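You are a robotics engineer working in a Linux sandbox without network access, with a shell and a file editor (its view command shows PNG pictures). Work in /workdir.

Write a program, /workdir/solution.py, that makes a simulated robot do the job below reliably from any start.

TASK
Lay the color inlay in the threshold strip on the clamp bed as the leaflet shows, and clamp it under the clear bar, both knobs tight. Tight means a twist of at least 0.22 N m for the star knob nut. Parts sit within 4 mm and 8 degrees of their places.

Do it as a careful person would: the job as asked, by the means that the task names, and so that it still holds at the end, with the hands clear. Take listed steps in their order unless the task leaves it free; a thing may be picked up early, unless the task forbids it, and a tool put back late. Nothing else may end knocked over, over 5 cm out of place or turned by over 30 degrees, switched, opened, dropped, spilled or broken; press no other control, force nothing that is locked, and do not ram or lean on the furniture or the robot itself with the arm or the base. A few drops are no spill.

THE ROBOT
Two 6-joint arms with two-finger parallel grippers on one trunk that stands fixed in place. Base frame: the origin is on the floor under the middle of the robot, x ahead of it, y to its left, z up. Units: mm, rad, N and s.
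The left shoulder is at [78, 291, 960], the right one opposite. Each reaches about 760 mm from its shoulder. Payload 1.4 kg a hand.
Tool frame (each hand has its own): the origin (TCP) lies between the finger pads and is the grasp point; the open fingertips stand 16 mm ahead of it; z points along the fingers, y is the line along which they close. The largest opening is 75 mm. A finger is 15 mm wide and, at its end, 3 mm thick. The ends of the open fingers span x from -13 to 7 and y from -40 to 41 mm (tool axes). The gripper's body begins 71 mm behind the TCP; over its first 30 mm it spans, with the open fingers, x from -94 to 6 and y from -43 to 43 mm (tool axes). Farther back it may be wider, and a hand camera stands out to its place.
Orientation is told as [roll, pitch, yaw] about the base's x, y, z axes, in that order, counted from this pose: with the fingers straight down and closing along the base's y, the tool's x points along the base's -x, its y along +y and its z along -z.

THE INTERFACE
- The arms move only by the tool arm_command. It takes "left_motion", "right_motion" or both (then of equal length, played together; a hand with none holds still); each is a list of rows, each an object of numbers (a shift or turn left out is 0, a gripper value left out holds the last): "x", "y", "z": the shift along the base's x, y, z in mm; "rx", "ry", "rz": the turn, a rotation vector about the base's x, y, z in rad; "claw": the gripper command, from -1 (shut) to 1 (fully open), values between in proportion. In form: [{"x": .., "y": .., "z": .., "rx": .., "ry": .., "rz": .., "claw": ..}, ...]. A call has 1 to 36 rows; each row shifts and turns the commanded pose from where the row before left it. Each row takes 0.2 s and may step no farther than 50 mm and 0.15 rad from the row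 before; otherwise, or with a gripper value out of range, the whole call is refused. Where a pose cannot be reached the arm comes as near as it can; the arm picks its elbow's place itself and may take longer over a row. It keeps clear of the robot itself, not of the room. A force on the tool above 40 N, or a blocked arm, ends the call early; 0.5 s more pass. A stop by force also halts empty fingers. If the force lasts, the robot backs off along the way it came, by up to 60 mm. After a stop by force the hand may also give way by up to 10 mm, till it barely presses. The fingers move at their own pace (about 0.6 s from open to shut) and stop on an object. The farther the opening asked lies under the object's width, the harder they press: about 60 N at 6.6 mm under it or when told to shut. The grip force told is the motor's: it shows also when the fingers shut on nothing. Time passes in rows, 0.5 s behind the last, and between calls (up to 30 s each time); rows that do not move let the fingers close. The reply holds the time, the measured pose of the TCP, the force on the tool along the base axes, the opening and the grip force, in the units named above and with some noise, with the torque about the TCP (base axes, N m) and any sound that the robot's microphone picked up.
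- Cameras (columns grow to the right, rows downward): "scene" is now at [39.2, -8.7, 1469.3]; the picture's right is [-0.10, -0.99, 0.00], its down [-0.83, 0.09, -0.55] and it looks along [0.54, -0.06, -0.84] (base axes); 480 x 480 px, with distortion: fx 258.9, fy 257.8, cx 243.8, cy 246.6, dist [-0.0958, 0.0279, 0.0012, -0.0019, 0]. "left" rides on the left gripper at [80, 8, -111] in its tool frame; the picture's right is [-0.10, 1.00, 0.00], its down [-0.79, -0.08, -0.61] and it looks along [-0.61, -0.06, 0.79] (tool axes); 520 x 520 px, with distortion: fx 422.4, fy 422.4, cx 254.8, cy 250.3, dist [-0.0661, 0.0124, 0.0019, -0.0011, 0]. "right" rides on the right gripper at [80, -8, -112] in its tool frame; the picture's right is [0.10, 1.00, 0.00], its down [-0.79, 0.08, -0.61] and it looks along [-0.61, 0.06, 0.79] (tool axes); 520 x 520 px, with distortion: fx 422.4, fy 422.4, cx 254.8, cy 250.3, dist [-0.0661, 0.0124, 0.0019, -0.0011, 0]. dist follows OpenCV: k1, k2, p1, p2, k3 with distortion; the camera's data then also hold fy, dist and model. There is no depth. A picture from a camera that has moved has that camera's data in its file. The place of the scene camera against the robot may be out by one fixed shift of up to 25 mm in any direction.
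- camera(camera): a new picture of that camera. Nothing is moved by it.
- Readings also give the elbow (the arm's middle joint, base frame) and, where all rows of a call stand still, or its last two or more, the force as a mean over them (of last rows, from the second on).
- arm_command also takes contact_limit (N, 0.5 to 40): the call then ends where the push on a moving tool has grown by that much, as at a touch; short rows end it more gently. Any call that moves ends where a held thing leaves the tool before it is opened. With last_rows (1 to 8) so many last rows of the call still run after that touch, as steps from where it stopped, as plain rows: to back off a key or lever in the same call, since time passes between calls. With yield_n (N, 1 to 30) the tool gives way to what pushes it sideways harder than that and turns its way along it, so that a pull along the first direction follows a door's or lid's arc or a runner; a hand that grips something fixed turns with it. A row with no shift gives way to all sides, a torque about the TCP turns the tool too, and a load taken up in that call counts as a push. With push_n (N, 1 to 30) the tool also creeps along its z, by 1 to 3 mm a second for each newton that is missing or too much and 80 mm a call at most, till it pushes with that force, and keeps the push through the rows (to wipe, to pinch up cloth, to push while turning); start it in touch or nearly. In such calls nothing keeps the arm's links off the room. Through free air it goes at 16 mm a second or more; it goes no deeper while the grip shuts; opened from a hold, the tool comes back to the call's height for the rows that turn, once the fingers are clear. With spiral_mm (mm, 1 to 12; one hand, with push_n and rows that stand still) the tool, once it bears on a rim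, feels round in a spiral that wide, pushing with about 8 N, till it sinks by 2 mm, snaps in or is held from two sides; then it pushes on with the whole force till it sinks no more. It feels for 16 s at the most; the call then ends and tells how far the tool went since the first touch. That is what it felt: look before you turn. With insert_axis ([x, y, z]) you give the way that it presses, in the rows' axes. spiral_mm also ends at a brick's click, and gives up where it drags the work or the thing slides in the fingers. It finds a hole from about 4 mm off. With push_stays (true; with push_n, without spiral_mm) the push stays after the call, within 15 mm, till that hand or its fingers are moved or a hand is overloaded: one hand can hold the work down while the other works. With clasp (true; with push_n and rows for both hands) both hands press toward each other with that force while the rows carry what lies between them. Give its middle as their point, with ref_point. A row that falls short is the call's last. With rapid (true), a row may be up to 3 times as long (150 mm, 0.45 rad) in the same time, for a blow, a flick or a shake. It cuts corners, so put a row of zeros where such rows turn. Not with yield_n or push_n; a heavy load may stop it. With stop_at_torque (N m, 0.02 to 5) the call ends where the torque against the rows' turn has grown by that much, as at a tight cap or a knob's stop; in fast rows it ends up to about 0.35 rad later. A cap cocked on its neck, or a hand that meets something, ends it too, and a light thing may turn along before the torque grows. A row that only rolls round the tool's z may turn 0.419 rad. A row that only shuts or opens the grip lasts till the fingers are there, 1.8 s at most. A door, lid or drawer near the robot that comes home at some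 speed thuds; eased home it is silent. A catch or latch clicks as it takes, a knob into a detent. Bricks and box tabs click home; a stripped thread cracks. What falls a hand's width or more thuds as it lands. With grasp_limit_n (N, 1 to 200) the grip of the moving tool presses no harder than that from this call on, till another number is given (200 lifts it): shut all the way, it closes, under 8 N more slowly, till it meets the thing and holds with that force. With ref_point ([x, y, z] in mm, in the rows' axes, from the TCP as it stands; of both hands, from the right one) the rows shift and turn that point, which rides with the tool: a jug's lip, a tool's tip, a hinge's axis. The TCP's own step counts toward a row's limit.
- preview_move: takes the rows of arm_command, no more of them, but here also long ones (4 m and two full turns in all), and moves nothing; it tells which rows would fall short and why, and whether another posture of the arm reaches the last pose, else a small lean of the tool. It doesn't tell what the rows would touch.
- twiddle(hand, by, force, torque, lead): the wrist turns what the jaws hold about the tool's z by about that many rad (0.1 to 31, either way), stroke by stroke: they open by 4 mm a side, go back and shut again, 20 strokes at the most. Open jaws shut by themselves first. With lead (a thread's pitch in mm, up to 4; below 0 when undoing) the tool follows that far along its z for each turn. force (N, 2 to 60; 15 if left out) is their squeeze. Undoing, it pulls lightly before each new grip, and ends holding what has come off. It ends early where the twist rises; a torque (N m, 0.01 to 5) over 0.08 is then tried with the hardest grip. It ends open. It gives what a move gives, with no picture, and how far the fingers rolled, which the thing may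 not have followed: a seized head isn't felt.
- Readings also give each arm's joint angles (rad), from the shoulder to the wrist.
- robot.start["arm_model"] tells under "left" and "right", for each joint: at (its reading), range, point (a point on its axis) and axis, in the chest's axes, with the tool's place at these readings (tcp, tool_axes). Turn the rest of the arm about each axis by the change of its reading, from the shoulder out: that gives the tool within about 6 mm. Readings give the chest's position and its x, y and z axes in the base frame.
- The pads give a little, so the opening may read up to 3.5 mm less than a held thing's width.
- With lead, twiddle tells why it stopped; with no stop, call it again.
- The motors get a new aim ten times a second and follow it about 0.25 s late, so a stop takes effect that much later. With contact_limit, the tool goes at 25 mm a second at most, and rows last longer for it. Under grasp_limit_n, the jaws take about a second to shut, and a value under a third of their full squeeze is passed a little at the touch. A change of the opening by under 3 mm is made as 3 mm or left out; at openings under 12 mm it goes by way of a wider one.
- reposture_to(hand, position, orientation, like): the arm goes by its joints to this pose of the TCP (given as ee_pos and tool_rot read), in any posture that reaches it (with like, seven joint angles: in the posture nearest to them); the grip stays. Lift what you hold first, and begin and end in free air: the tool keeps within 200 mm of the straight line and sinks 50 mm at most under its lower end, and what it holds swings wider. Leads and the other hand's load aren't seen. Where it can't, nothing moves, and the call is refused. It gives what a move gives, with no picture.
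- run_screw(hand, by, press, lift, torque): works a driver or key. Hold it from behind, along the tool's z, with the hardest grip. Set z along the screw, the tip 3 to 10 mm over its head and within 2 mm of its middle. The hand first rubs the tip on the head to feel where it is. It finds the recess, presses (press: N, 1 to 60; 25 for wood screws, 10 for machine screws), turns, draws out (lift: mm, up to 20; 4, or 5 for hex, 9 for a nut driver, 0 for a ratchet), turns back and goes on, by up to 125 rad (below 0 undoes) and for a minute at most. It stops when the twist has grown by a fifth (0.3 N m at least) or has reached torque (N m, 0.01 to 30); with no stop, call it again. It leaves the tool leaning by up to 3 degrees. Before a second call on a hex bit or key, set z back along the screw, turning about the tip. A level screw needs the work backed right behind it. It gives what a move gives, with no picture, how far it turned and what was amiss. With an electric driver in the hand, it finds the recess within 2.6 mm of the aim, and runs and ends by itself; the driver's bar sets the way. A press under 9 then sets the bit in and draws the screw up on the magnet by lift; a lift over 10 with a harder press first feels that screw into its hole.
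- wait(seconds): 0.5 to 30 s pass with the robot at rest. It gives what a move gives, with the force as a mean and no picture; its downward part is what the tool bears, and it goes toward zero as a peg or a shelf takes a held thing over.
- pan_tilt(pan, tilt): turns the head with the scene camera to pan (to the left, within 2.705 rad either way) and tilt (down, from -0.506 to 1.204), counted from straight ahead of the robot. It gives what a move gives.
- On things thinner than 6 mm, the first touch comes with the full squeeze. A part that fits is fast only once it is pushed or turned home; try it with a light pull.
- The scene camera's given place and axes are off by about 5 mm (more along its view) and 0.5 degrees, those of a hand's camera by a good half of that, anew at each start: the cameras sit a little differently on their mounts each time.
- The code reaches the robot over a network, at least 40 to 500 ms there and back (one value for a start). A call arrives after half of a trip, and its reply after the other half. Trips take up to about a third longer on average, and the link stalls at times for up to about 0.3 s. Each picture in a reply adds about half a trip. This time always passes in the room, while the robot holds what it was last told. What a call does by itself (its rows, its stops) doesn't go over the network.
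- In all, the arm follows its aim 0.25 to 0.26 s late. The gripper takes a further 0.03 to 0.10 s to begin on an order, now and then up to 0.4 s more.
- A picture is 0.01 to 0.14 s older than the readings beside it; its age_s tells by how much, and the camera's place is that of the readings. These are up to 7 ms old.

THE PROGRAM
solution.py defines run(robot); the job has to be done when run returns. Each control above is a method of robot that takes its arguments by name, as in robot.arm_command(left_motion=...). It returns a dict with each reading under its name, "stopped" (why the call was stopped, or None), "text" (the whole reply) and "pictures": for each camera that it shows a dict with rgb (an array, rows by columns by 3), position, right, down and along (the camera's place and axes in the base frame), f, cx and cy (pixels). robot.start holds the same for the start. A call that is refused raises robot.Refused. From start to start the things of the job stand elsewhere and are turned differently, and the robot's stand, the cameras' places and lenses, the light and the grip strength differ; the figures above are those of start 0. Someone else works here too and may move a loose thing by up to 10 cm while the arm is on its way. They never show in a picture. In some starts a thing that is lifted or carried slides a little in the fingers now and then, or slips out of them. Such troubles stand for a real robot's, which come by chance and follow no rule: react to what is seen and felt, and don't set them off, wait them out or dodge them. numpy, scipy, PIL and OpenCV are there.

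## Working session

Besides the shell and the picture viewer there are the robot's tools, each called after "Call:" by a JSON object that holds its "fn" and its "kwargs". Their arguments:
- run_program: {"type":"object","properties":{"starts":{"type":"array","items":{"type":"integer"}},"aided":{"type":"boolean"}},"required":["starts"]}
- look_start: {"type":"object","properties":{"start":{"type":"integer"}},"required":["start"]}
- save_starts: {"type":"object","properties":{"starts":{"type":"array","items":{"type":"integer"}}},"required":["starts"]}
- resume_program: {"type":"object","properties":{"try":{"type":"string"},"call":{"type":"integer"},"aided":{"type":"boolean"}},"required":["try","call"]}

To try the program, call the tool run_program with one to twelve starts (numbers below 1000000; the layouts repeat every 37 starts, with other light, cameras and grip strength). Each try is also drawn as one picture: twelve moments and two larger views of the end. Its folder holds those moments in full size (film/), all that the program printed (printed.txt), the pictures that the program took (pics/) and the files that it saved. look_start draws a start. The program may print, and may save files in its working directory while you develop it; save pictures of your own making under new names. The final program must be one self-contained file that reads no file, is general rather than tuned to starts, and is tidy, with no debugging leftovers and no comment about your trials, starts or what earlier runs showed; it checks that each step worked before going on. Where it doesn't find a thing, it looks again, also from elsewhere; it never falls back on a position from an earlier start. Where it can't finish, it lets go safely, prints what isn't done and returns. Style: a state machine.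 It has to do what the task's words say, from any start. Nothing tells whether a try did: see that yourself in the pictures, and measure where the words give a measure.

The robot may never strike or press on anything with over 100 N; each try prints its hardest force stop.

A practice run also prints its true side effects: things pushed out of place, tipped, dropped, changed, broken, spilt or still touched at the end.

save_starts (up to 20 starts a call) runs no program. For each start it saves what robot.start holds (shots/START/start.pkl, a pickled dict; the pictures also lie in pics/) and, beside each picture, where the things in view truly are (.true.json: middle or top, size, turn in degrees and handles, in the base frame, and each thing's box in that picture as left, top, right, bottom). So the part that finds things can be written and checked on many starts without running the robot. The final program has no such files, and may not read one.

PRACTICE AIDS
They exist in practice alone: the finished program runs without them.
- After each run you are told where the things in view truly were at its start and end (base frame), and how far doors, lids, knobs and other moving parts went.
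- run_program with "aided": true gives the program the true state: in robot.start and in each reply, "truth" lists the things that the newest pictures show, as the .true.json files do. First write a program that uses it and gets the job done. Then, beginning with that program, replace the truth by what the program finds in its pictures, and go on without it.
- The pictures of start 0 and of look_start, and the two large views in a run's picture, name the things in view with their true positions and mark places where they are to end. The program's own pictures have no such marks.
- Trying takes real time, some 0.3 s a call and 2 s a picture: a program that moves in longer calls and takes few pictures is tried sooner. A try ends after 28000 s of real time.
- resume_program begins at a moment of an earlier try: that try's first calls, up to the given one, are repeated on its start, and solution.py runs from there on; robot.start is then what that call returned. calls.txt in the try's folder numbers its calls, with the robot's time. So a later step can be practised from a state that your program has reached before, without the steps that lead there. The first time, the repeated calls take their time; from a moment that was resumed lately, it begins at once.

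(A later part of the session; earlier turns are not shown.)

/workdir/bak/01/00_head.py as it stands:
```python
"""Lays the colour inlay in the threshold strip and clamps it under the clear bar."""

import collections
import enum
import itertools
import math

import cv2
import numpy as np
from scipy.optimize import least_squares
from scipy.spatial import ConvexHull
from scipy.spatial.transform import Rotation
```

```bash
cd /workdir && cat src/00_head.py src/10_geom.py src/20_arm.py
```

```text
"""Lays the colour inlay in the threshold strip and clamps it under the clear bar."""

import collections
import contextlib
import enum
import functools
import itertools
import math

import cv2
import numpy as np
from scipy.optimize import least_squares
from scipy.spatial import ConvexHull
from scipy.spatial.transform import Rotation


# ----------------------------------------------------------------- geometry

UP = np.array([0.0, 0.0, 1.0])
FINGERS_DOWN = np.diag([-1.0, 1.0, -1.0])


def spin(axis, angle):
    """The rotation about axis 0, 1 or 2; an array of angles gives an array of rotations."""
    R = np.zeros(np.shape(angle) + (3, 3))
    i, j = (axis + 1) % 3, (axis + 2) % 3
    R[..., axis, axis] = 1
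    R[..., i, i] = R[..., j, j] = np.cos(angle)
    R[..., j, i] = np.sin(angle)
    R[..., i, j] = -R[..., j, i]
    return R


def rot_x(angle):
    return spin(0, angle)


def rot_y(angle):
    return spin(1, angle)


def rot_z(angle):
    return spin(2, angle)


def rot_exp(v):
    v = np.asarray(v, float)
    angle = np.linalg.norm(v, axis=-1)[..., None, None]
    K = np.cross(np.eye(3), v[..., None, :])
    return np.eye(3) + np.sinc(angle / math.pi) * K + np.sinc(angle / math.tau) ** 2 / 2 * K @ K


def rot_log(R):
    return Rotation.from_matrix(R.reshape(-1, 3, 3)).as_rotvec().reshape(R.shape[:-1])


def unit(v):
    v = np.asarray(v, float)
    return v / (np.linalg.norm(v, axis=-1, keepdims=True) + 1e-12)


def wrap(a, period=math.tau):
    return (a + period / 2) % period - period / 2


def pose(p=(0, 0, 0), R=np.eye(3)):
    T = np.zeros(np.broadcast_shapes(np.shape(p)[:-1], np.shape(R)[:-2]) + (4, 4))
    T[..., :3, 3], T[..., :3, :3], T[..., 3, 3] = p, R, 1
    return T


def inverse(T):
    R = np.swapaxes(T[..., :3, :3], -1, -2)
    return pose(-(R @ T[..., :3, 3:])[..., 0], R)


def apply(T, points):
    moved = np.asarray(points, float) @ np.swapaxes(T[..., :3, :3], -1, -2)
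    return moved + (T[:3, 3] if T.ndim == 2 else T[..., None, :3, 3])


def shifted(T, d):
    return pose(T[..., :3, 3] + d, T[..., :3, :3])


def nudged(T, x):
    """T shifted by x[:3] and turned by x[3:] about its own origin, in the parent's axes."""
    return pose(T[..., :3, 3] + x[..., :3], rot_exp(x[..., 3:]) @ T[..., :3, :3])


def offset(T, origin):
    """The x for which nudged(origin, x) is T."""
    turn = rot_log(T[..., :3, :3] @ np.swapaxes(origin[..., :3, :3], -1, -2))
    return np.concatenate([T[..., :3, 3] - origin[..., :3, 3], turn], axis=-1)


def distance(A, B):
    x = offset(A, B)
    return np.linalg.norm(x[:3]), np.linalg.norm(x[3:])


def heading(T):
    return math.atan2(T[1, 0], T[0, 0])


def attitude(yaw, lean=0.0, roll=0.0):
    """Hand turned by yaw, leaning about its closing axis, which roll takes out of level."""
    return rot_z(yaw) @ rot_x(roll) @ rot_y(lean) @ FINGERS_DOWN


def grid(*axes):
    """Every combination of the given values, as one flat array for each axis."""
    return [a.ravel() for a in np.meshgrid(*axes, indexing="ij")]


def degrees(first, last, step):
    return np.radians(np.arange(first, last + step / 2, step))


def in_batches(function, poses, size):
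    """One number for each pose, worked out for so many poses at a time."""
    flat = poses.reshape(-1, 4, 4)
    batches = np.array_split(flat, 1 + len(flat) // size)
    return np.concatenate([function(some) for some in batches]).reshape(poses.shape[:-2])


def lowest(R, points):
    """The height of the lowest of the points, turned by each of many rotations."""
    return functools.reduce(np.minimum, (R[..., 2, :] @ point for point in points[ConvexHull(points).vertices]))


def logistic(x):
    return 1 / (1 + np.exp(-np.clip(x, -30, 30)))


class Solid:
    """A convex body with points sampled along its edges, from a least radius outward."""

    def __init__(self, corners, spacing=2.0, fillet=0.0, beyond=0.0):
        hull = ConvexHull(corners)
        self.corners = hull.points[hull.vertices]
        self.fillet = fillet
        planes = []
        for e in hull.equations:
            if not any(e[:3] @ p[:3] > 0.99999 for p in planes):
                planes.append(e)
        self.planes = np.array(planes)
        on = abs(self.corners @ self.planes[:, :3].T + self.planes[:, 3]) < 0.02
        rows = []
        for i, j in itertools.combinations(range(len(self.corners)), 2):
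            faces = np.nonzero(on[i] & on[j])[0]
            if len(faces) == 2:
                a, d = self.corners[i], self.corners[j] - self.corners[i]
                count = max(1, int(np.linalg.norm(d) / spacing))
                normals = self.planes[faces, :3].ravel()
                rows += [np.r_[a + d * k / (count + 1), unit(d), normals, np.linalg.norm(d) / count]
                         for k in range(1, count + 1)]
        rows = np.array([row for row in rows if math.hypot(*row[:2]) >= beyond])
        self.points, self.tangents, self.face_a, self.face_b, self.lengths = np.split(rows, [3, 6, 9, 12], axis=1)

    def hollowed(self):
        """Turns the edges into those of a recess of this shape, open at the top."""
        level = abs(self.tangents[:, 2]) < 0.5
        self.points, self.tangents, self.lengths = self.points[level], self.tangents[level], self.lengths[level]
        self.face_a = -(self.face_a + self.face_b)[level] * (1, 1, 0)
        self.face_b = 0 * self.face_a + UP
        return self

    def hides(self, eye, points, margin=0.0):
        """Whether the sight lines from eye to the points pass through the body (its own frame)."""
        grown = self.planes[:, 3] - self.fillet - margin
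        start = self.planes[:, :3] @ eye + grown
        rate = (points - eye) @ self.planes[:, :3].T
        t = -start / np.where(abs(rate) < 1e-9, 1e-9, rate)
        enter = np.where(rate < 0, t, 0).max(axis=1)
        leave = np.where(rate >= 0, t, 1).min(axis=1)
        return enter < leave


def prism(outline, low, high):
    return [(x, y, z) for x, y in outline for z in (low, high)]


def box(length, width, low, high):
    return prism([(i * length / 2, j * width / 2) for i in (-1, 1) for j in (-1, 1)], low, high)


def lathe(profile, centre=(0, 0), sides=16):
    turns = np.arange(sides) * 2 * math.pi / sides
    return [(centre[0] + r * math.cos(a), centre[1] + r * math.sin(a), z) for r, z in profile for a in turns]


# ----------------------------------------------------------------- the arms

UPPER_ARM, FOREARM, FOREARM_BEND = 264.0, math.hypot(245, 60), math.atan2(60, 245)
SHOULDER_LINK, WRIST_LINK = 20.0, 74.0
TCP_FROM_WRIST = np.array([43.8, 0.0, 166.3])
JOINT_LOW = np.array([-2.583, -1.536, 0.035, -1.536, 0.035, -2.059])
JOINT_HIGH = np.array([3.019, 2.059, 2.7, 1.536, 3.107, 2.059])
FRICTION = np.array([2.8, 7.0, 3.5, 4.5, 4.5, 4.0]) / 1000
MOST_SAG = np.array([20.0, 50.0, 50.0, 80.0, 80.0, 80.0]) / 1000
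STIFFNESS = np.array([80.0, 80.0, 80.0, 10.0, 10.0, 10.0]) * 1000
FULL_OPENING = 75.0
STAND_FRONT_TOP = np.array([170.0, 852.0])
HAND_BALLS = np.array([(80, 0, -111, 15), (-44, 0, -166, 26), (-44, 0, -71, 62), (0, 0, 0, 20)], float)
UNMODELLED = np.diag(np.array([0.4, 0.4, 0.4, 0.001, 0.001, 0.001]) ** 2)


class Setback(Exception):
    """A step did not work out; the state machine decides how to go on."""


def shoulder(side):
    return np.array([60.0, -300.0 * side, 960.0])


def forward(side, q):
    """Tool poses in the base frame for joint angles q (the six that move)."""
    swing, lift, elbow, wrist, sideways, roll = np.moveaxis(q, -1, 0)
    tip, fore = lift + elbow + wrist - math.pi, lift + elbow - FOREARM_BEND
    out = SHOULDER_LINK + UPPER_ARM * np.sin(lift) + FOREARM * np.sin(fore) - WRIST_LINK * np.sin(tip)
    up = UPPER_ARM * np.cos(lift) + FOREARM * np.cos(fore) - WRIST_LINK * np.cos(tip)
    R = rot_z(side * swing) @ rot_y(tip) @ rot_x(side * (math.pi / 2 - sideways)) @ rot_z(-side * roll)
    R = R @ FINGERS_DOWN
    p = np.stack([out * np.cos(swing), side * out * np.sin(swing), up], axis=-1)
    return pose(p + shoulder(side) + R @ TCP_FROM_WRIST, R)


def backward(side, T):
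    """Joint angles for tool poses, and how far the elbow is from stretched out, in mm."""
    w = T[..., :3, 3] - T[..., :3, :3] @ TCP_FROM_WRIST - shoulder(side)
    swing = np.arctan2(w[..., 1], w[..., 0])
    R = rot_z(-swing) @ T[..., :3, :3]
    tip, sideways = np.arctan2(-R[..., 0, 2], -R[..., 2, 2]), np.arcsin(np.clip(R[..., 1, 2], -1, 1))
    R = rot_x(-sideways) @ rot_y(-tip) @ R @ FINGERS_DOWN
    out = np.hypot(w[..., 0], w[..., 1]) - SHOULDER_LINK + WRIST_LINK * np.sin(tip)
    up = w[..., 2] + WRIST_LINK * np.cos(tip)
    span = np.hypot(out, up)
    bend = np.arccos(np.clip((span ** 2 - UPPER_ARM ** 2 - FOREARM ** 2) / (2 * UPPER_ARM * FOREARM), -1, 1))
    lift = np.arctan2(out, up) - np.arctan2(FOREARM * np.sin(bend), UPPER_ARM + FOREARM * np.cos(bend))
    elbow = bend + FOREARM_BEND
    roll = -side * np.arctan2(R[..., 1, 0], R[..., 0, 0])
    q = [side * swing, lift, elbow, tip + math.pi - lift - elbow, math.pi / 2 - side * sideways, roll]
    return np.stack(q, axis=-1), UPPER_ARM + FOREARM - span


def gravity_torques(side, q):
    """Rough torques of the arm's own weight on its joints, in N m."""
    swing, lift, elbow, wrist, sideways, roll = np.moveaxis(q, -1, 0)
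    tip = lift + elbow + wrist - math.pi
    upper, fore = UPPER_ARM * np.sin(lift), FOREARM * np.sin(lift + elbow - FOREARM_BEND)
    bent = rot_y(tip) @ rot_x(side * (math.pi / 2 - sideways))
    R = bent @ rot_z(-side * roll) @ FINGERS_DOWN
    hand = R @ np.array([20.0, 0.0, 60.0])
    moment = np.cross(hand, -0.9 * UP)
    at_wrist = 0.9 * hand[..., 0] - 1.15 * WRIST_LINK * np.sin(tip)
    at_elbow = at_wrist + 2.0 * fore
    torques = [0 * swing, at_elbow + 3.3 * upper, at_elbow, at_wrist,
               -side * (moment * bent[..., 0]).sum(-1), side * (moment * R[..., 2]).sum(-1)]
    return np.stack(torques, axis=-1) / 102


class Calibration:
    """Where a hand truly is on the bench, given its joint readings; learnt from pictures.

    The unknowns are the joints' zero errors, their sag under load and their play, small
    displacements of the arm's foot and of the hand on the wrist, and a smooth drift of the hand's
    place with the posture, which is largest where the elbow is nearly straight.
    """

    ZERO, SAG, PLAY, FOOT, FLANGE, DRIFT = (slice(6 * k, 6 * k + 6 if k < 5 else None) for k in range(6))
    SPREAD = np.r_[[0.03] * 6, 1e-6, 0.003, 0.003, 0.015, 0.02, 0.02, 0.002, [0.0007] * 5,
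                   [18.0] * 3, [0.012] * 3, [1.0] * 3, [0.004] * 3,
                   np.outer([1.5] * 6 + [0], [1, 1, 1]).ravel() + np.r_[[0] * 18, 6, 1, 2]]

    def __init__(self, side, base):
        self.side, self.base = side, base
        self.x = np.zeros(len(self.SPREAD))
        self.covariance = np.diag(self.SPREAD ** 2)
        self.sightings = []
        self.slack = np.zeros(6)
        self.last_miss = np.eye(4)

    def moved(self, change):
        """Follows each joint through its play, from -1 to 1."""
        self.slack = np.clip(self.slack + change / 0.004, -1, 1)

    def modelled(self, q, slack, x):
        straight = np.logaddexp(0, (0.98 - q[..., 2:3]) / 0.04) * 0.1
        shapes = np.concatenate([q - (0.2, 0.8, 1.0, 1.1, 1.57, 0.0), straight], axis=-1) * (1, 1, 1, 1, 1, 0.3, 1)
        drift = (shapes[..., None] * x[..., self.DRIFT].reshape(*x.shape[:-1], 7, 3)).sum(axis=-2)
        true = q + x[..., self.ZERO] + x[..., self.SAG] * gravity_torques(self.side, q) + x[..., self.PLAY] * slack
        T = shifted(forward(self.side, true), (rot_z(self.side * q[..., 0]) @ drift[..., None])[..., 0])
        foot = pose(shoulder(self.side))
        return self.base @ nudged(foot, x[..., self.FOOT]) @ inverse(foot) @ T @ nudged(np.eye(4), x[..., self.FLANGE])

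    def slopes(self, q, slack):
        steps = self.SPREAD * 1e-3
        T = self.modelled(q[:, None], slack[:, None], self.x + np.diag(steps))
        return np.swapaxes(offset(T, self.modelled(q, slack, self.x)[:, None]), 1, 2) / steps

    def tool(self, q):
        return self.modelled(q, self.slack, self.x) @ self.last_miss

    def joints(self, T, margin=0.08):
        """The readings at which the tool is truly at T, and whether the arm gets there with a margin to its stops."""
        told = inverse(self.base) @ T
        for _ in range(4):
            q, spare = backward(self.side, told)
            told = forward(self.side, q) @ inverse(self.tool(q)) @ T
        q, spare = backward(self.side, told)
        inside = np.all((q > JOINT_LOW + margin) & (q < JOINT_HIGH - margin), axis=-1)
        return q, inside & (spare > 0.5 + 40 * margin)

    def noise(self, J):
        loose = J[..., self.ZERO] * (0.0015, 0.0005, 0.0005, 0.0015, 0.0012, 0.0012)
        return loose @ np.swapaxes(loose, -1, -2) + UNMODELLED

    def doubt(self, q):
        J = self.slopes(q[None], self.slack[None])[0]
        return J @ self.covariance @ J.T + self.noise(J)

    def learn(self, q, T, information):
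        """Takes in that the tool was seen at T."""
        noise = self.noise(self.slopes(q[None], self.slack[None])[0])
        weight = np.linalg.inv(np.eye(6) + information @ noise) @ information
        self.sightings.append((q, self.slack, T, (weight + weight.T) / 2))
        Q, slack, seen, W = (np.array(column) for column in zip(*self.sightings[-120:]))
        prior = np.diag(self.SPREAD ** -2.0)
        for _ in range(3):
            J, e = self.slopes(Q, slack), offset(self.modelled(Q, slack, self.x), seen)
            trust = 1 / (1 + np.einsum("ni,nij,nj->n", e, W, e) / 40)
            JW = np.swapaxes(J, 1, 2) @ W * trust[:, None, None]
            self.covariance = np.linalg.inv(prior + (JW @ J).sum(axis=0))
            self.x = self.x - self.covariance @ (prior @ self.x + np.einsum("naj,nj->a", JW, e))
        self.last_miss = inverse(self.modelled(q, self.slack, self.x)) @ T


def between(a, b, shares):
    return np.add(a, np.outer(shares, np.subtract(b, a)))


def eased(count):
    """Shares of a way for count rows, with a gentle start and end."""
    speed = np.minimum(1, np.minimum(np.arange(1, count + 1), np.arange(count, 0, -1)) / 3)
    return np.cumsum(speed) / speed.sum()


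class Lag:
    """By how much each joint stays behind its aim, learnt from the moves through free air.

    There is a sag that changes slowly with posture and load, and a drag against the way that the
    joint last went, which grows up to the joint's friction.
    """

    def __init__(self):
        self.sag, self.friction, self.drag = np.zeros(6), FRICTION, np.zeros(6)
        self.covariance = np.array([np.diag([0.003, friction / 2]) ** 2 for friction in FRICTION])

    def follow(self, change):
        self.drag = np.clip(self.drag + change, -self.friction, self.friction)
        self.covariance[:, 0, 0] += 2e-5 * abs(change).max()

    def load_changed(self):
        self.covariance[:, 0, 0] += 0.015 ** 2

    def unload(self):
        self.sag = np.zeros(6)
        self.load_changed()

    def learn(self, lag):
        share = self.drag / self.friction
        slope = np.c_[np.ones(6), share]
        spread = (self.covariance * slope[:, None]).sum(axis=2)
        gain = spread / ((spread * slope).sum(axis=1, keepdims=True) + 0.002 ** 2)
        self.covariance -= gain[:, :, None] * spread[:, None]
        self.covariance += np.diag([0.0008, 0.0002]) ** 2
        sag, friction = gain.T * (lag - self.sag - self.drag)
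        self.sag = np.clip(self.sag + sag, -MOST_SAG, MOST_SAG)
        self.friction = np.clip(self.friction + friction, FRICTION / 3, FRICTION * 3)
        self.drag = share * self.friction


class Stopped(Setback):
    """The robot ended a move early."""


def play(parts, rest=1, opening=None, **options):
    """Sends one arm, or both together, through their aims, which are joint angles."""
    motions = {arm.name + "_motion": arm.rows(aims, rest) for arm, aims in parts.items()}
    for rows in motions.values():
        if opening is not None:
            rows[0]["claw"] = float(np.clip(2 * opening / FULL_OPENING - 1, -1, 1))
    for first in range(0, len(rows), 36):
        some = {name: rows[first:first + 36] for name, rows in motions.items()}
        reply = next(iter(parts)).robot.arm_command(**some, **options)
        for arm in parts:
            arm.read(reply)
        if reply["stopped"] or "hand out of reach" in reply["text"]:
            for arm in parts:
                arm.aim, arm.lag.drag = arm.q, np.zeros(6)
                arm.lag.load_changed()
                arm.dead_ends += [arm.q] * (f"{arm.name} hand out of reach" in reply["text"])
            raise Stopped(f"a move was {reply['stopped'] or 'cut short'}")


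class Arm:
    """Moves one arm through true poses on the bench, making up for the lag of its joints."""

    def __init__(self, robot, name):
        self.robot, self.name = robot, name
        self.side = 1 if name == "right" else -1
        self.model, self.lag = Calibration(self.side, np.eye(4)), Lag()
        self.q = np.delete(robot.start[name + "_joint angles"], 2)
        self.read(robot.start)
        self.aim = self.q
        self.told_mount = inverse(forward(self.side, self.q)) @ View(robot.start["pictures"][name]).told
        self.mount = self.told_mount
        self.held, self.in_hand, self.dead_ends = None, None, []

    def read(self, reply):
        R = Rotation.from_euler("xyz", reply[self.name + "_tool_rot"]).as_matrix()
        q = backward(self.side, pose(reply[self.name + "_ee_pos"], R @ FINGERS_DOWN))[0]
        self.model.moved(q - self.q)
        self.q = q
        self.opening = float(reply[self.name + "_grip_width"])
        self.moment = np.array(reply[self.name + "_moment"], float)
        trace(self, reply)  #dbg

    @property
    def tool(self):
        return self.model.tool(self.q)

    def crowding(self, q):
        """A cost for postures with the hand near the robot's own stand, or near where the arm has fallen short."""
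        beyond = apply(forward(self.side, q), HAND_BALLS[:, :3])[..., ::2] - STAND_FRONT_TOP
        room = np.linalg.norm(np.maximum(beyond, 0), axis=-1) + np.minimum(beyond.max(axis=-1), 0) - HAND_BALLS[:, 3]
        shortfalls = sum(abs(q - end).max(axis=-1) < 0.3 for end in self.dead_ends)
        return 0.4 * np.maximum(16 - room.min(axis=-1), 0) + 4 * shortfalls

    def joints(self, poses):
        """Joint angles for true poses; where the arm falls just short of one, the hand leans out a little."""
        places, q, reached = poses[..., :3, 3], 0.0, np.zeros(poses.shape[:-2], bool)
        axes = unit(np.cross(places - apply(self.model.base, shoulder(self.side)), UP))
        for lean in degrees(0, 6, 0.5):
            leaning, reachable = self.model.joints(pose(places, rot_exp(lean * axes) @ poses[..., :3, :3]), 0.0)
            q, reached = np.where(reached[..., None], q, leaning), reached | reachable
            if reached.all():
                return q
        raise Setback(f"the {self.name} arm does not reach there")

    def rows(self, aims, rest):
        """The rows of a call that goes through the aims, which are joint angles, and then stands still."""
        aims = np.array([self.aim, *aims, *[aims[-1] if len(aims) else self.aim] * rest])
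        for change in np.diff(aims, axis=0):
            self.lag.follow(change)
        self.aim, poses = aims[-1], forward(self.side, aims)
        return [dict(zip(("x", "y", "z", "rx", "ry", "rz"), step)) for step in offset(poses[1:], poses[:-1]).tolist()]

    def play(self, aims, rest=1, opening=None, **options):
        play({self: aims}, rest, opening, **options)

    def sampled(self, way, step):
        """As few points on way(shares), a curve of joint angles, as the step in mm allows."""
        for count in itertools.count(2):
            aims = way(np.r_[0, eased(count)])
            x = offset(forward(self.side, aims[1:]), forward(self.side, aims[:-1]))
            shift, turn = np.linalg.norm(x.reshape(-1, 2, 3), axis=2).max(axis=0)
            if shift < step and turn < min(0.12, step / 80):
                return aims[1:]

    def sweep(self, way, step=42.0, opening=None):
        self.play(self.sampled(way, step), 2, opening)
        self.lag.learn(self.aim - self.q)

    def slopes(self, q):
        """How the fingertips shift and turn with each joint."""
        tips = forward(self.side, q + 1e-5 * np.eye(7, 6)) @ pose(FINGER_LENGTH * UP)
        return offset(tips[:6], tips[6]) / 1e-5

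    def way_to(self, T, step, force=(0, 0, 0)):
        """Aims that take up the joints' friction and then lead to the true pose T, to push there with a force."""
        end = self.joints(T)
        drag = self.lag.friction * np.clip((end - self.q) / 0.002, -1, 1)
        start = self.aim - self.lag.drag + drag
        end = end + self.lag.sag + drag + self.slopes(end)[:, :3] @ force / STIFFNESS
        return [start, *self.sampled(lambda shares: between(start, end, shares), step)]

    def move(self, T, step=6.0, opening=None):
        """A short, fine move through free air."""
        self.play(self.way_to(T, step), 1, opening)
        self.lag.learn(self.aim - self.q)
        log("     move", show(offset(self.tool, T)), "sag", self.lag.sag * 1000, self.lag.friction * 1000)  #dbg

    def settle(self, T, within=0.7, axes=(1, 1, 0.5), tries=4):
        for _ in range(tries):
            self.move(T)
            error = offset(self.tool, T)
            if np.linalg.norm(error[:3] * axes) < within and np.linalg.norm(error[3:]) < 0.012:
                return
        if np.linalg.norm(error[:3]) > 6:
            self.lag.unload()
            raise Setback(f"something is in the way of the {self.name} hand")

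    def press(self, T, force=(0, 0, 0), step=3.0):
        """Heads for T, where the hand is to meet something and push on it; returns how far it ends from T."""
        self.play(self.way_to(T, step, force), 2)
        log("     press", show(offset(self.tool, T)))  #dbg
        return offset(self.tool, T)

    def way_along(self, poses, forces):
        """Aims that lead the tool through true poses, a row for each, pushing with one force or one for each."""
        joints = self.joints(poses)
        drags = self.lag.friction * np.clip(np.gradient(joints, axis=0) / 0.002, -1, 1)
        forces = np.broadcast_to(forces, (len(joints), 3))
        return joints + self.lag.sag + drags + [self.slopes(q)[:, :3] @ f / STIFFNESS for q, f in zip(joints, forces)]

    def follow(self, poses, forces=(0, 0, 0), rest=1, **options):
        self.play(self.way_along(poses, forces), rest, **options)

    def relax(self, opening=None, down=0.0):
        """Takes all strain but a downward force out of the joints, so that the hand stays put when it then lets go."""
        aim = self.q + self.lag.sag - down * self.slopes(self.q)[:, 2] / STIFFNESS
        self.play(between(self.aim, aim, (0.5, 1)))
        self.lag.drag = np.zeros(6)
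        if opening is not None:
            self.play([], opening=opening, grasp_limit_n=200)

    def set_opening(self, opening, force=200):
        self.play([], opening=opening, grasp_limit_n=force)
        self.play([], rest=2)
```

```bash
cd /workdir && cat src/60_bench.py src/70_plan.py
```

```text
# ----------------------------------------------------------------- the bench

PARKED = np.array([-0.85, 0.08, 1.65, 1.35, math.pi / 2, -0.5])
FIRST_LOOKS = [((0, -20, 10), 430, 0, 0.3), ((0, -100, 10), 260, -1.2, 0.2), ((0, -100, 10), 250, 1.6, 0.5),
               ((-130, -40, 0), 380, 0, 0), ((130, -70, 0), 380, 0, 0.3), ((-110, -330, 0), 380, 0, 0),
               ((60, -330, 0), 380, 0, 0.1)]
SIGHT_LINE = unit([0.0, -0.28, 1.0])
TABLE_TOP = Solid(box(3000, 3000, -100, TABLE), 1e3)
LEAFLET = Solid([(x, y, z) for x, z in ((229, -60), (290, 280), (500, 280), (500, -60)) for y in (-330, 330)], 1e3)
TUB = Solid(np.add(box(240, 200, TABLE, 70), (175, 558, 0)), 1e3)
BED_SIDES = Solid(box(96, 344, -50, 50), 1e3)
STUD_ROOM = [(Solid(box(12, 12, 0, STUD_TOP), 1e3), pose((0, y, 0))) for y in (STUD_PLACE, -STUD_PLACE)]
FIXED = [(solid, np.eye(4)) for solid in (TABLE_TOP, LEAFLET, TUB, BOARD, BED)] + STUD_ROOM


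def finger_points(opening):
    points = []
    for z in (FINGER_LENGTH, 12, 6, 0, -7, -15, -25, -36, -47, -54, -70):
        far = np.interp(z, (-54, -47, -36, 12.4, FINGER_LENGTH), (-93, -70, -52, -7.5, -6.5))
        thick = np.interp(z, (-54, -12, 13, FINGER_LENGTH), (25, 7.6, 3.3, 2.6))
        across = np.linspace(far, FINGER_EDGE, int((FINGER_EDGE - far) / 9) + 2)
        points += [(x, y, z) for x in across for y in (0, thick)]
    return np.vstack(both_fingers(points, opening))


def camera_points(arm):
    return apply(arm.mount, np.stack(grid([-15, -5, 5, 15], [-15, -5, 5, 15], [2, -12, -25]), axis=1))


def hand_points(arm, opening):
    """Points on the hand's surface, in the tool frame."""
    body = np.stack(grid(np.linspace(-94, 6, 10), np.linspace(-43, 43, 9), [-71]), axis=1)
    back = np.stack(grid([-95, -44, 7], [-43, 0, 43], [-95]), axis=1)
    wrist = np.stack(grid([-74, -44, -14], [-30, 0, 30], [-120, -145, -170, -200]), axis=1)
    bracket = between((0, 0, -119), (60, 0, -119), np.linspace(0, 1, 7))
    return np.vstack([finger_points(opening), body, back, wrist, camera_points(arm), bracket])


def clearance(poses, points, obstacles):
    """For each pose of a cloud of points, its least distance from the obstacles."""
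    placed = [(apply(T, solid.corners), solid.planes @ inverse(T), solid.fillet) for solid, T in obstacles]

    def least_gaps(some):
        cloud, least = apply(some, points), np.full(len(some), 60.0)
        low, high = cloud.min(axis=(0, 1)) - 60, cloud.max(axis=(0, 1)) + 60
        for corners, planes, fillet in placed:
            if np.all(corners.max(axis=0) > low) and np.all(corners.min(axis=0) < high):
                gaps = (planes[:, :3] @ cloud.reshape(-1, 3).T + planes[:, 3:]).max(axis=0) - fillet
                least = np.minimum(least, gaps.reshape(len(some), -1).min(axis=1))
        return least

    return in_batches(least_gaps, poses, 2 + 30000 // len(points))


def drooping(in_hand, points):
    """Points of a held thing, its longer end sunk as far as it may come to hang in a grip off its middle."""
    grip = inverse(in_hand)[0, 3]
    return points - np.outer(0.003 * np.maximum(grip * (grip - points[:, 0]), 0), UP)


def redness(colour):
    return np.log((colour[..., 0] + 4) / (colour[..., 1] + 4))


def warmth(colour):
    return np.log((colour[..., 0] + 4) / (colour[..., 2] + 4))


class Bench:
    """The board with its bed and loose things, as far as they are known, and the arms over it."""

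    def __init__(self, robot):
        self.robot = robot
        self.arms = [Arm(robot, "left"), Arm(robot, "right")]
        self.things = [Thing(kind) for kind in (STRIP, *PIECES, *PIECES, BAR, KNOB, KNOB)]
        self.bed_redness, self.light = {}, {}

    def all_of(self, kind):
        return [thing for thing in self.things if thing.kind is kind]

    def inlaid(self):
        return [thing for thing in self.things if thing.laid and thing.kind in PIECES]

    def bodies(self, without=()):
        return [(solid, thing.T) for thing in self.things for solid in thing.kind.solids
                if thing.T is not None and thing not in without]

    def obstacles(self, without=()):
        return FIXED + self.bodies(without)

    def fixture_outline(self, camera):
        least_red = self.bed_redness[camera]

        def bed(inside, outside):
            red = redness(inside)
            return logistic(15 * (red - least_red)) * logistic(20 * (red - redness(outside) - 0.12))

        def board(inside, outside):
            warmer = warmth(inside) - warmth(outside)
            return logistic(25 * (warmer - 0.12)) * logistic(15 * (least_red - redness(inside)))

        def outline(view, eye, reach):
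            parts = [(BED, bed, 1.5), (BOARD, board, 3.0)]
            if reach < 5 and np.linalg.norm(eye) < 450:
                parts += [(solid, None, 1.5) for solid in PINS + STUDS]
            covers = self.covers()
            for solid, likeness, margin in parts:
                points, tangents, out = edge_points(solid, eye)
                keep = view.is_free(view.project(points))
                others = [cover for cover in covers if cover[0] is not solid and (likeness or cover[0] is not BED)]
                keep[keep] = unhidden(points[keep], eye, others, margin, margin + 2)
                yield points[keep], tangents[keep], out[keep], likeness

        return outline

    def search_bed(self, view, camera, T, doubt):
        """Finds the bed from afar as the red patch of the right shape."""
        red = redness(cv2.blur(view.image, (3, 3))) * (view.image[..., 0] > 60)
        found = []
        for least_red in (0.22, 0.28, 0.34, 0.40, 0.46, 0.52):
            for blob in blobs(view, red > least_red, 600)[:3]:
                start = T
                if camera == "scene":
                    start = pose(view.on_level([blob.middle], BOARD_HEIGHT)[0], T[:3, :3])
                rough, cost = blob.fit(BED.corners * 1.01, start, doubt)
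                if cost < 60:
                    self.bed_redness[camera] = float(np.median(red[blob.mask > 0])) - 0.13
                    fit = fit_edges([view], rough, self.fixture_outline(camera), doubt, (6, 4, 2, 2), start)
                    found.append((fit.count, self.bed_redness[camera], fit))
        if not found or max(f[0] for f in found) < 80:
            return None
        _, self.bed_redness[camera], fit = max(found, key=lambda f: f[0])
        return fit

    def find_bed(self):
        """Places the robot against the bench with the head's camera."""
        for head in (None, (0.0, 0.95), (0.35, 0.9), (-0.35, 0.9), (0.0, 0.7)):
            if head:
                self.robot.pan_tilt(pan=head[0], tilt=head[1])
            view = View(self.robot.camera(camera="scene")["pictures"]["scene"])
            record(view, "scene")  #dbg
            fit = self.search_bed(view, "scene", np.eye(4), spread(40, 40, 15, 0.012, 0.012, 0.15))
            if fit and fit.share > 0.65:
                log("bed", fit.T[:3, 3], np.degrees(heading(fit.T)), fit.share, fit.count, self.bed_redness)  #dbg
                place = pose([*fit.T[:2, 3], (fit.T[2, 3] + BOARD_HEIGHT) / 2], rot_z(heading(fit.T)))
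                for arm in self.arms:
                    arm.model = Calibration(arm.side, inverse(place))
                return
        raise Setback("the clamp bed is not in sight")

    def survey(self):
        """Teaches each arm where it truly is, and finds the loose things."""
        for arm in self.arms:
            mount, share = find_mount(arm, self.robot.start["pictures"][arm.name])
            if share > 0.4:
                arm.mount = mount
            start = arm.q
            arm.sweep(lambda shares: between(start, PARKED, shares))
        self.find_bed()
        views = []
        for arm in self.arms:
            for (x, y, z), away, yaw, slant in FIRST_LOOKS:
                view = self.look_at(arm, (x, y * arm.side, z), away, yaw * arm.side, slant)
                if view is not None:
                    self.notice(view)
                    views.append(view)
        for kind in (STRIP, BAR):
            self.all_of(kind)[0].T = match_slab([view for view in views if view.wood is not None], kind, self.covers())
        self.search(self.things, None, views, rounds=1)

    def look(self, arm):
        """A picture from the hand, its place pinned down by the bed and board where they show."""
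        view = View(self.robot.camera(camera=arm.name)["pictures"][arm.name])
        arm.model.last_miss = np.eye(4)
        hide_fingers(view, arm)
        view.T = arm.tool @ arm.mount
        self.carry(arm)
        to_origin = np.eye(6)
        to_origin[:3, 3:] = np.cross(np.eye(3), arm.tool[:3, 3])
        doubt = 2 * to_origin @ arm.model.doubt(arm.q) @ to_origin.T
        if arm.name in self.bed_redness:
            fit = self.follow_bed(view, arm.name, doubt)
        else:
            fit = self.search_bed(view, arm.name, np.eye(4), doubt)
        view.pinned, before = fit is not None and fit.count >= 25 and fit.share > 0.55, arm.tool  #dbg
        if fit is not None and fit.count >= 25 and fit.share > 0.55:
            view.T = inverse(fit.T) @ view.T
            arm.model.learn(arm.q, view.T @ inverse(arm.mount), to_origin.T @ fit.information @ to_origin)
            self.carry(arm)
        self.weigh_light(view, arm.name)
        log("look", len(VIEWS), arm.name, fit and (round(fit.share, 2), fit.count), "at", arm.tool[:3, 3], "moved", show(offset(arm.tool, before)))  #dbg
        record(view, arm.name, arm)  #dbg
        return view

    def covers(self, without=()):
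        return [(solid, np.eye(4)) for solid in (BED, *STUDS)] + self.bodies(without)

    def in_sight(self, view, points, without=()):
        seen = view.is_free(view.project(points))
        seen[seen] = unhidden(points[seen], view.T[:3, 3], self.covers(without), 2.0, 0.0)
        return seen

    def weigh_light(self, view, camera):
        """Takes the board's wood as the picture's measure of colour, or else that of the last picture."""
        pixels = view.project(BARE_WOOD[self.in_sight(view, BARE_WOOD)])
        if len(pixels) > 25:
            wood = view.sample(pixels[None])[0]
            self.light[camera] = (np.median(hues(wood), axis=0), np.percentile(hues(wood) @ TINT, 30),
                                  0.94 * np.percentile(wood[:, 0], 95))
        view.wood, view.untinted, view.glare = self.light.get(camera, (None, 0.0, 255.0))

    def follow_bed(self, view, camera, doubt):
        """Finds the bed and the board near where the arm's model puts them."""
        point = view.on_level([(view.size[0] / 2, 150)], 0)[0]
        J = np.c_[np.eye(3), -np.cross(np.eye(3), point)]
        pixels = math.sqrt(np.trace(J @ doubt @ J.T)) * view.focal[0] / np.linalg.norm(point - view.T[:3, 3])
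        fits = []
        for widen in (1, 2.5):
            reaches = narrowing(min(50, widen * max(10, 2 * pixels)))
            fits.append(fit_edges([view], np.eye(4), self.fixture_outline(camera), doubt * widen ** 2, reaches))
            if fits[0].share > 0.85:
                break
        return fits[-1] if fits[-1].share > fits[0].share + 0.04 else fits[0]

    @staticmethod
    def carry(arm):
        if arm.held:
            arm.held.T = arm.tool @ arm.in_hand

    def moving_points(self, arm, opening=None):
        points = hand_points(arm, arm.opening if opening is None else opening)
        if arm.held:
            surface = arm.held.kind.surface
            points = np.vstack([points, apply(arm.in_hand, np.vstack([surface, drooping(arm.in_hand, surface)]))])
        return points

    @staticmethod
    def hull(arm, margin):
        """An obstacle round the arm, from its hand to its shoulder."""
        points = [*apply(arm.tool, hand_points(arm, arm.opening)), apply(arm.model.base, shoulder(arm.side))]
        return Solid(points, 1e3, fillet=margin), np.eye(4)

    def travel(self, arm, T, opening=None, step=42.0):
        """Goes to T through free air, by the joints, lifting the shoulder as far as things require."""
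        start, end = arm.aim, arm.joints(T)
        points, obstacles = self.moving_points(arm), self.obstacles([arm.held]) + [self.hull(self.other(arm), 10)]

        def joints(shares, lift):
            across = logistic(9 * (shares - 0.5)) * 1.0225 - 0.01125 if lift else shares
            q = between(start, end + arm.lag.sag * bool(arm.held), across)
            q[:, 1] -= lift * np.sin(math.pi * shares) ** 0.7
            return q

        shares, ways = np.linspace(0, 1, 25), []
        for lift in (0, 0.06, 0.12, 0.2, 0.3, 0.45):
            room = clearance(arm.model.tool(joints(shares, lift)), points, obstacles)
            wanted = np.minimum(22, np.minimum(room[0] + 90 * shares, room[-1] + 90 * (1 - shares)) - 4)
            ways.append((min(0, (room - wanted).min()), -lift))
            if ways[-1][0] == 0:
                break
        lift = -max(ways)[1]
        arm.sweep(lambda shares: joints(np.clip(shares, 0, 1), lift), step, opening)
        self.carry(arm)

    def park(self, arm):
        if abs(arm.q - PARKED).max() > 0.1:
            self.travel(arm, arm.model.tool(PARKED))

    def use(self, arm):
        """Clears the bench of the other arm."""
        self.park(self.other(arm))

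    def other(self, arm):
        return self.arms[arm is self.arms[0]]

    def vantage(self, arm, point, away, yaw=None, slant=0.0, busy=None):
        """A pose from which the hand's camera has the point in sight, clear of a busy hand; or None."""
        yaws, leans, ranges = grid(degrees(-180, 170, 10), degrees(-45, 30, 7.5), away * np.array([1, 1.2, 1.45]))
        R = attitude(yaws, leans)
        sight = R @ arm.mount[:3, :3] @ SIGHT_LINE
        eyes = point - ranges[:, None] * sight
        poses = pose(eyes - R @ arm.mount[:3, 3], R)
        q, usable = arm.model.joints(poses)
        slants = np.arccos(-sight[:, 2])
        cost = 2 * abs(slants - slant) + 3 * (ranges / away - 1) + arm.crowding(q)
        cost += 0.25 * np.linalg.norm(q - arm.q, axis=1) if yaw is None else abs(wrap(yaws - yaw))
        points, obstacles = self.moving_points(arm), self.obstacles([arm.held])
        if busy:
            hand = apply(busy.tool, hand_points(busy, busy.opening)[len(finger_points(0)):])
            usable &= ~Solid(hand, 1e3).hides(point, eyes, 15)
            cost += 1.5 * abs(sight @ np.cross(UP, busy.tool[:3, 1])) + 12 * np.maximum(slants - 0.95, 0)
            obstacles.append(self.hull(busy, 45))
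        for some in np.array_split(np.argsort(cost + 1e3 * ~usable)[:usable.sum()], 1 + usable.sum() // 40):
            if len(some) and len(clear := some[clearance(poses[some], points, obstacles) > 25]):
                return poses[clear[0]]
        return None

    def look_at(self, arm, point, away, yaw=None, slant=0.0):
        T = self.vantage(arm, np.array(point, float), away, yaw, slant)
        if T is None:
            return None
        self.use(arm)
        self.travel(arm, T)
        return self.look(arm)
< truncated lines 307-373 >
...           self.notice(view)
        xs, ys = grid(np.arange(-200, 221, 30), np.arange(-480, 481, 30))
        cells = np.c_[xs, ys, 0 * xs + 3.0]
        left_out = [(TUB, np.eye(4))] + [(BED, np.eye(4))] * (near is None)
        cells = cells[clearance(pose(cells), np.zeros((1, 3)), left_out) > 12]
        surround = np.array([(0, 0, 0), (22, 0, 0), (-22, 0, 0), (0, 22, 0), (0, -22, 0)])
        order = np.hypot(*((cells - (near if near is not None else (-20, 0, 0)))[:, :2] * (1, 0.6)).T)
        for away, slant, turn in ((400, 0.15, 0.0), (300, 0.45, 0.9), (260, 0.2, -0.9))[:rounds]:
            unseen, counted = np.ones(len(cells), bool), len(views) if turn else 0
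            while True:
                for view in views[counted:]:
                    free = view.is_free(view.project(cells[:, None] + surround)).all(axis=1)
                    unseen &= ~(free & (np.linalg.norm(cells - view.T[:3, 3], axis=1) < 1.2 * away))
                if len(views) > counted:
                    recent = [view for view in views[-8:] if view.wood is not None]
                    for thing in things:
                        if thing.T is None and thing.kind.long:
                            thing.T = match_slab(recent, thing.kind, self.covers())
                counted = len(views)
                if all(thing.T is not None for thing in things):
                    return
                if not unseen.any():
                    break
                first = np.argmin(order + 1e4 * ~unseen)
                group = unseen & (np.linalg.norm(cells - cells[first], axis=1) < 0.3 * away)
                unseen[first] = False
                point = cells[group].mean(axis=0)
                arm = self.nearest_arm(point)
                view = self.look_at(arm, point, away, turn * arm.side, slant)
                if view is not None:
                    self.notice(view)
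                    views.append(view)

    def nearest_arm(self, point):
        return min(self.arms, key=lambda arm: np.linalg.norm(apply(arm.model.base, shoulder(arm.side)) - point))


# ----------------------------------------------------------------- planning grips

LEANS = degrees(-54, 48, 6)
FINGER_PROFILE = np.array([
    (x, 0, z) for z in np.arange(FINGER_LENGTH, -20, -1.0)
    for x in np.arange(FINGER_EDGE, np.interp(z, (-36, 12.4, 17), (-51, -7.5, -6.5)) - 0.1, -0.5)])
STROKE, HOVER = math.radians(120), 20.0
STAGE = [np.array((x, y, 0.0)) for x in (-122, -145, -98) for y in range(-225, 226, 45)]

Grips = collections.namedtuple("Grips", "T opening cost fit_to_lay swung")
Plan = collections.namedtuple("Plan", "cost arm T opening swung")


def raised(T, height):
    """A hand's pose backed off square to its closing axis."""
    return shifted(T, height * unit(UP - T[..., :3, 1] * T[..., 2:3, 1]))


def finger_end(lean):
    """The middle of what a leaning finger covers with its last 7 mm, at the height of its lowest point."""
    points = FINGER_PROFILE @ attitude(0, lean).T
    bottom = points[:, 2].min()
    covered = points[points[:, 2] < bottom + 7, 0]
    return (covered.min() + covered.max()) / 2, 0, bottom


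FINGER_ENDS = np.array([finger_end(lean) for lean in LEANS])


def fingertips(R, depth):
    """For each attitude of the shut fingers: the middle of their last few mm, at the height of their lowest point."""
    tips = apply(pose(R=R), finger_points(0.0))
    bottom = tips[..., 2:].min(axis=1)
    touch = tips[..., 2:] < bottom[:, None] + depth
    return np.c_[(tips[..., :2] * touch).sum(axis=1) / touch.sum(axis=1), bottom]


def posture_cost(arm, poses, margin=0.08):
    """Least for postures with the elbow bent, the wrist off its stops and a good view; infinite out of reach."""
    q, reachable = arm.model.joints(poses, margin)
    near_stop = np.maximum(0.25 - np.minimum(q - JOINT_LOW, JOINT_HIGH - q), 0).sum(axis=-1)
    elbow = np.interp(q[..., 2], (0, 0.85, 1.05, 2.4, 3.4), (15.9, 0.6, 0, 0, 2))
    grazing = np.maximum(0.7 + poses[..., 2, :3] @ unit(15 * UP - arm.mount[:3, 3]), 0)
    cost = elbow + 3 * near_stop + 4 * grazing + 2 * (1 + poses[..., 2, 2]) + arm.crowding(q)
    return np.where(reachable, cost, np.inf)


def grips(thing):
    """Hand poses that close on the thing where it lies, flush with its sides or askew, so that it swings flush."""
    kind, found = thing.kind, []
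    cloud = apply(thing.T, kind.rim[::2])

    def widths(levels):
        local = apply(inverse(levels), cloud)
        return 2 * np.where(abs(local[..., 0]) < 18, abs(local[..., 1]), 0).max(axis=1)

    for jaw in kind.jaws:
        x, y, z = thing.T[:3, :3] @ jaw.axis
        flip, lean, skew, slant, shift, depth = grid((1, -1), range(len(LEANS)), np.radians(jaw.skews),
                                                     np.radians((0, 10, -10, 20, -20)), jaw.shifts, (-1.5, 0.2, 3))
        roll = flip * np.arcsin(np.clip(z, -1, 1)) + slant
        bite = jaw.half_height + depth - 17 * abs(np.sin(slant))
        keep = (abs(roll) < 0.85) & (bite > 3) & ((skew == 0) & (slant == 0) | (shift == 0) | kind.long)
        flip, lean, skew, slant, shift, depth, roll, bite = (
            values[keep] for values in (flip, lean, skew, slant, shift, depth, roll, bite))
        yaw = np.arctan2(-flip * x, flip * y)
        level = pose(apply(thing.T, jaw.centre + np.outer(shift, (1, 0, 0))), rot_z(yaw + skew) @ rot_x(roll))
        T = level @ pose(-FINGER_ENDS[lean] - np.outer(depth, UP), attitude(0, LEANS[lean]))
        width = in_batches(widths, level, 500)
        cost = 3 * abs(skew) + 4 * abs(slant) + 0.3 * abs(np.minimum(bite, 9.5) - 6.25) + (not jaw.fit_to_lay)
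        cost += abs(shift) / 50 + (shift / 48) ** 4
        fit_to_lay = jaw.fit_to_lay & (abs(slant) < 0.2) & ((skew == 0) | kind.long)
        swung = level @ inverse(pose(level[:, :3, 3], rot_z(yaw) @ rot_x(roll - slant))) @ thing.T
        found.append((T, np.minimum(width + 12, FULL_OPENING), cost, fit_to_lay, swung))
    return Grips(*(np.concatenate(column) for column in zip(*found)))


def hand_room(arm, poses, openings, obstacles):
    """The least distance of the hand from the obstacles, for each pose and its opening."""
    room, openings = np.zeros(len(poses)), np.broadcast_to(np.ceil(np.divide(openings, 3)) * 3, len(poses))
    for opening in np.unique(openings):
        room[openings == opening] = clearance(poses[openings == opening], hand_points(arm, opening), obstacles)
    return room


def room_cost(room, least=0.8):
    return np.where(room > least, 0.5 * np.maximum(2.5 - room, 0), np.inf)


def worst_within(cost, steps):
    """For costs round a circle, along the first axis: the greatest on the way clockwise from each."""
    return np.max([np.roll(cost, k, axis=0) for k in range(steps + 1)], axis=0)


def cheapest(cost, count):
    order = np.argsort(cost)[:count]
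    return order[np.isfinite(cost[order])]


class Planner:
    """Chooses hands and grips that bring a thing to its goal, by way of the board's front if need be."""

    def __init__(self, bench, thing, goal):
        self.bench, self.thing, self.kind, self.goal = bench, thing, thing.kind, goal
        turn = math.radians(15) if self.kind is KNOB else self.kind.period
        self.goals = goal @ pose(R=rot_z(np.arange(0, math.tau - 0.1, turn)))
        self.onward = None

    def laying(self, arm, in_hand):
        """For each pose of the thing in the hand: the cost of laying it down at the goal, and which goal that is.

        A grip that is only planned should leave some spare for how it will really turn out.
        """
        poses, spare = self.goals[:, None] @ inverse(in_hand), float(arm.held is None)
        cost = posture_cost(arm, poses, 0.04 + 0.025 * spare) + 2 * spare * ~arm.model.joints(poses, 0.1)[1]
        if self.kind is KNOB:
            cost = np.minimum(worst_within(cost, 8), worst_within(cost, 5) + 2.5)
        cost[~arm.model.joints(shifted(poses, 45 * UP), 0.02 + 0.05 * spare)[1]] = np.inf
        cost[:, abs(inverse(in_hand)[:, 0, 3]) > 100 - 8 * spare] = np.inf
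        if self.kind in PIECES:
            cost[:, apply(inverse(in_hand), [HEEL])[:, 0, 2] < 7 + 3 * spare] = np.inf
        width = 2 * self.kind.corners[:, 1].max()
        if self.kind is KNOB:
            width = min(2 * abs(apply(in_hand[0], self.kind.rim)[:, 1]).max(), 40)
        neighbours = [thing for thing in self.bench.inlaid() if thing is not self.thing and self.kind in PIECES]
        can = np.isfinite(cost)
        if can.any():
            obstacles = self.bench.obstacles([self.thing, *neighbours])
            cost[can] += room_cost(hand_room(arm, poses[can], width + 6, obstacles), spare - 1)
            cost[can] += 0.6 * np.maximum(12 - clearance(poses[can], camera_points(arm), STUD_ROOM), 0)
        if neighbours and can.any():
            bodies = [(thing.kind.solids[0], thing.T) for thing in neighbours]
            cost[can] += 0.8 * np.clip(0.5 - clearance(poses[can], finger_points(PIECE_WIDTH - 4), bodies), 0, 2.5)
            cost[can] += room_cost(hand_room(arm, poses[can], PIECE_WIDTH + 6, bodies))
        return cost.min(axis=0), self.goals[cost.argmin(axis=0)]

    def stage_places(self):
        """Free places at the board's front, and the cost of going on from each at each heading."""
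        yaws = degrees(0, 345, 15)
        poses = pose(np.array(STAGE)[:, None], rot_z(yaws))
        room = clearance(poses, self.kind.surface + 2 * UP, self.bench.bodies([self.thing]) + [(BED, np.eye(4))])
        cost = np.where(room > 14, np.maximum(45 - room, 0) / 15, np.inf)
        cost[off_board(apply(poses, self.kind.corners)).max(axis=-1) > -3] = np.inf
        if self.onward is None:
            upright = Thing(self.kind)
            upright.T = np.eye(4)
            options, self.onward = grips(upright), np.full(cost.shape, 8.0)
            use = options.fit_to_lay & (options.T[:, 2, 2] < -0.8) & (options.cost < 1.2)
            for arm in self.bench.arms:
                laying = self.laying(arm, inverse(options.T[use]) @ options.swung[use])[0] + options.cost[use]
                for k in cheapest(laying, 24):
                    self.onward = np.minimum(self.onward, laying[k] + posture_cost(arm, poses @ options.T[use][k]))
        return cost + self.onward

    def staging(self, arm, in_hand):
        """For each pose of the thing in the hand: the cost of putting it down at the front, and the hand's pose."""
        places = self.stage_places()
        attitudes = attitude(*grid(degrees(-180, 165, 15), degrees(-42, 42, 14), degrees(-45, 45, 15)))
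        best_cost, best_pose = np.full(len(in_hand), np.inf), np.zeros_like(in_hand)
        R = attitudes[:, None] @ in_hand[:, :3, :3]
        tip = np.arccos(np.clip(R[..., 2, 2], -1, 1))
        righting = rot_exp(unit(np.cross(R[..., 2], UP)) * np.where(tip < 0.2, tip, 0)[..., None])
        R, hand = righting @ R, righting @ attitudes[:, None]
        tip = np.where(tip < 0.2, 0, tip)
        yaw = np.arctan2(R[..., 1, 0] - R[..., 0, 1], R[..., 0, 0] + R[..., 1, 1])
        turn = np.rint(np.degrees(yaw) / 15).astype(int) % 24
        grip = (R @ (inverse(in_hand)[:, :3, 3] - self.kind.middle)[..., None])[..., 0]
        grip[..., 2] -= lowest(R, self.kind.corners - self.kind.middle)
        fall = np.maximum(1.5 - grip[..., 2] - lowest(hand, finger_points(40)), 0)
        grip[..., 2] += fall
        own = 4 * tip + 6 * logistic(10 * (tip - 0.85)) + 0.3 * fall
        for place in cheapest(places.min(axis=1), 6):
            reach = posture_cost(arm, pose(STAGE[place] + 15 * UP, attitudes))
            cost = own + reach[:, None] + places[place][turn]
            for _ in range(3):
                k, n = cost.argmin(axis=0), np.arange(len(in_hand))
                poses = pose(STAGE[place] + grip[k, n], hand[k, n])
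                total = cost[k, n] - np.where(np.isfinite(cost[k, n]), reach[k], 0) + posture_cost(arm, poses)
                total += room_cost(hand_room(arm, poses, 45, self.bench.obstacles([self.thing])), 0.2)
                better = total < best_cost
                best_cost[better], best_pose[better] = total[better], poses[better]
                cost[k, n] = np.inf
        return best_cost, best_pose

    def swing_cost(self, swung):
        """A long thing that swings in the grip may brush the bed's side or the leaflet's foot, but nothing loose."""
        cost = np.where(clearance(swung, self.kind.surface, self.bench.bodies([self.thing])) > 3, 0, np.inf)
        for solid, most in ((BED_SIDES, 8), (LEAFLET, 30)):
            depth = np.maximum(-clearance(swung, self.kind.rim, [(solid, np.eye(4))]), 0)
            cost += np.where(depth < most, depth / 5, np.inf)
        return np.where(abs(swung - self.thing.T).max(axis=(1, 2)) < 0.01, 0, cost)

    def pick(self, hovering=None):
        """The best grip on the thing where it lies, or None; a hand that hovers over it is preferred.

        The more grips have been tried on it, the less is expected from putting it aside once more.
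        """
        options, plans, candidates = grips(self.thing), [], []
        obstacles, in_hand = self.bench.obstacles([self.thing]), inverse(options.T) @ options.swung
        for arm in self.bench.arms:
            margin = 0.03 if arm is hovering else 0.08
            cost = options.cost + posture_cost(arm, options.T, margin)
            cost[~arm.model.joints(raised(options.T, 45), margin / 2)[1]] = np.inf
            if hovering:
                turn = np.linalg.norm(offset(options.T, arm.tool)[:, 3:], axis=1)
                cost += np.minimum(turn, 1) if arm is hovering else 1
            for tried in self.thing.tried:
                cost += 2.0 * (np.linalg.norm(offset(options.T, tried) * (0.03, 0.03, 0.03, 1, 1, 1), axis=1) < 0.4)
            some = cheapest(cost, 700)
            if len(some):
                cost[some] += room_cost(hand_room(arm, options.T[some], options.opening[some], obstacles))
                if self.kind.long:
                    cost[some] += self.swing_cost(options.swung[some])
                some = some[cheapest(cost[some], 700)]
                candidates.append((arm, some, cost))
                direct = some[options.fit_to_lay[some]][:250]
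                if len(direct):
                    total = cost[direct] + self.laying(arm, in_hand[direct])[0]
                    plans.append((total.min(), arm, direct[total.argmin()]))
        if min([plan[0] for plan in plans], default=np.inf) > 4:
            for arm, some, cost in candidates:
                some = some[:: 1 + len(some) // 90]
                if len(some):
                    total = 2.5 + 0.3 * len(self.thing.tried) + cost[some] + self.staging(arm, in_hand[some])[0]
                    plans.append((total.min(), arm, some[total.argmin()]))
        cost, arm, k = min(plans, key=lambda plan: plan[0], default=(np.inf, None, None))
        return Plan(cost, arm, options.T[k], options.opening[k], options.swung[k]) if np.isfinite(cost) else None
```

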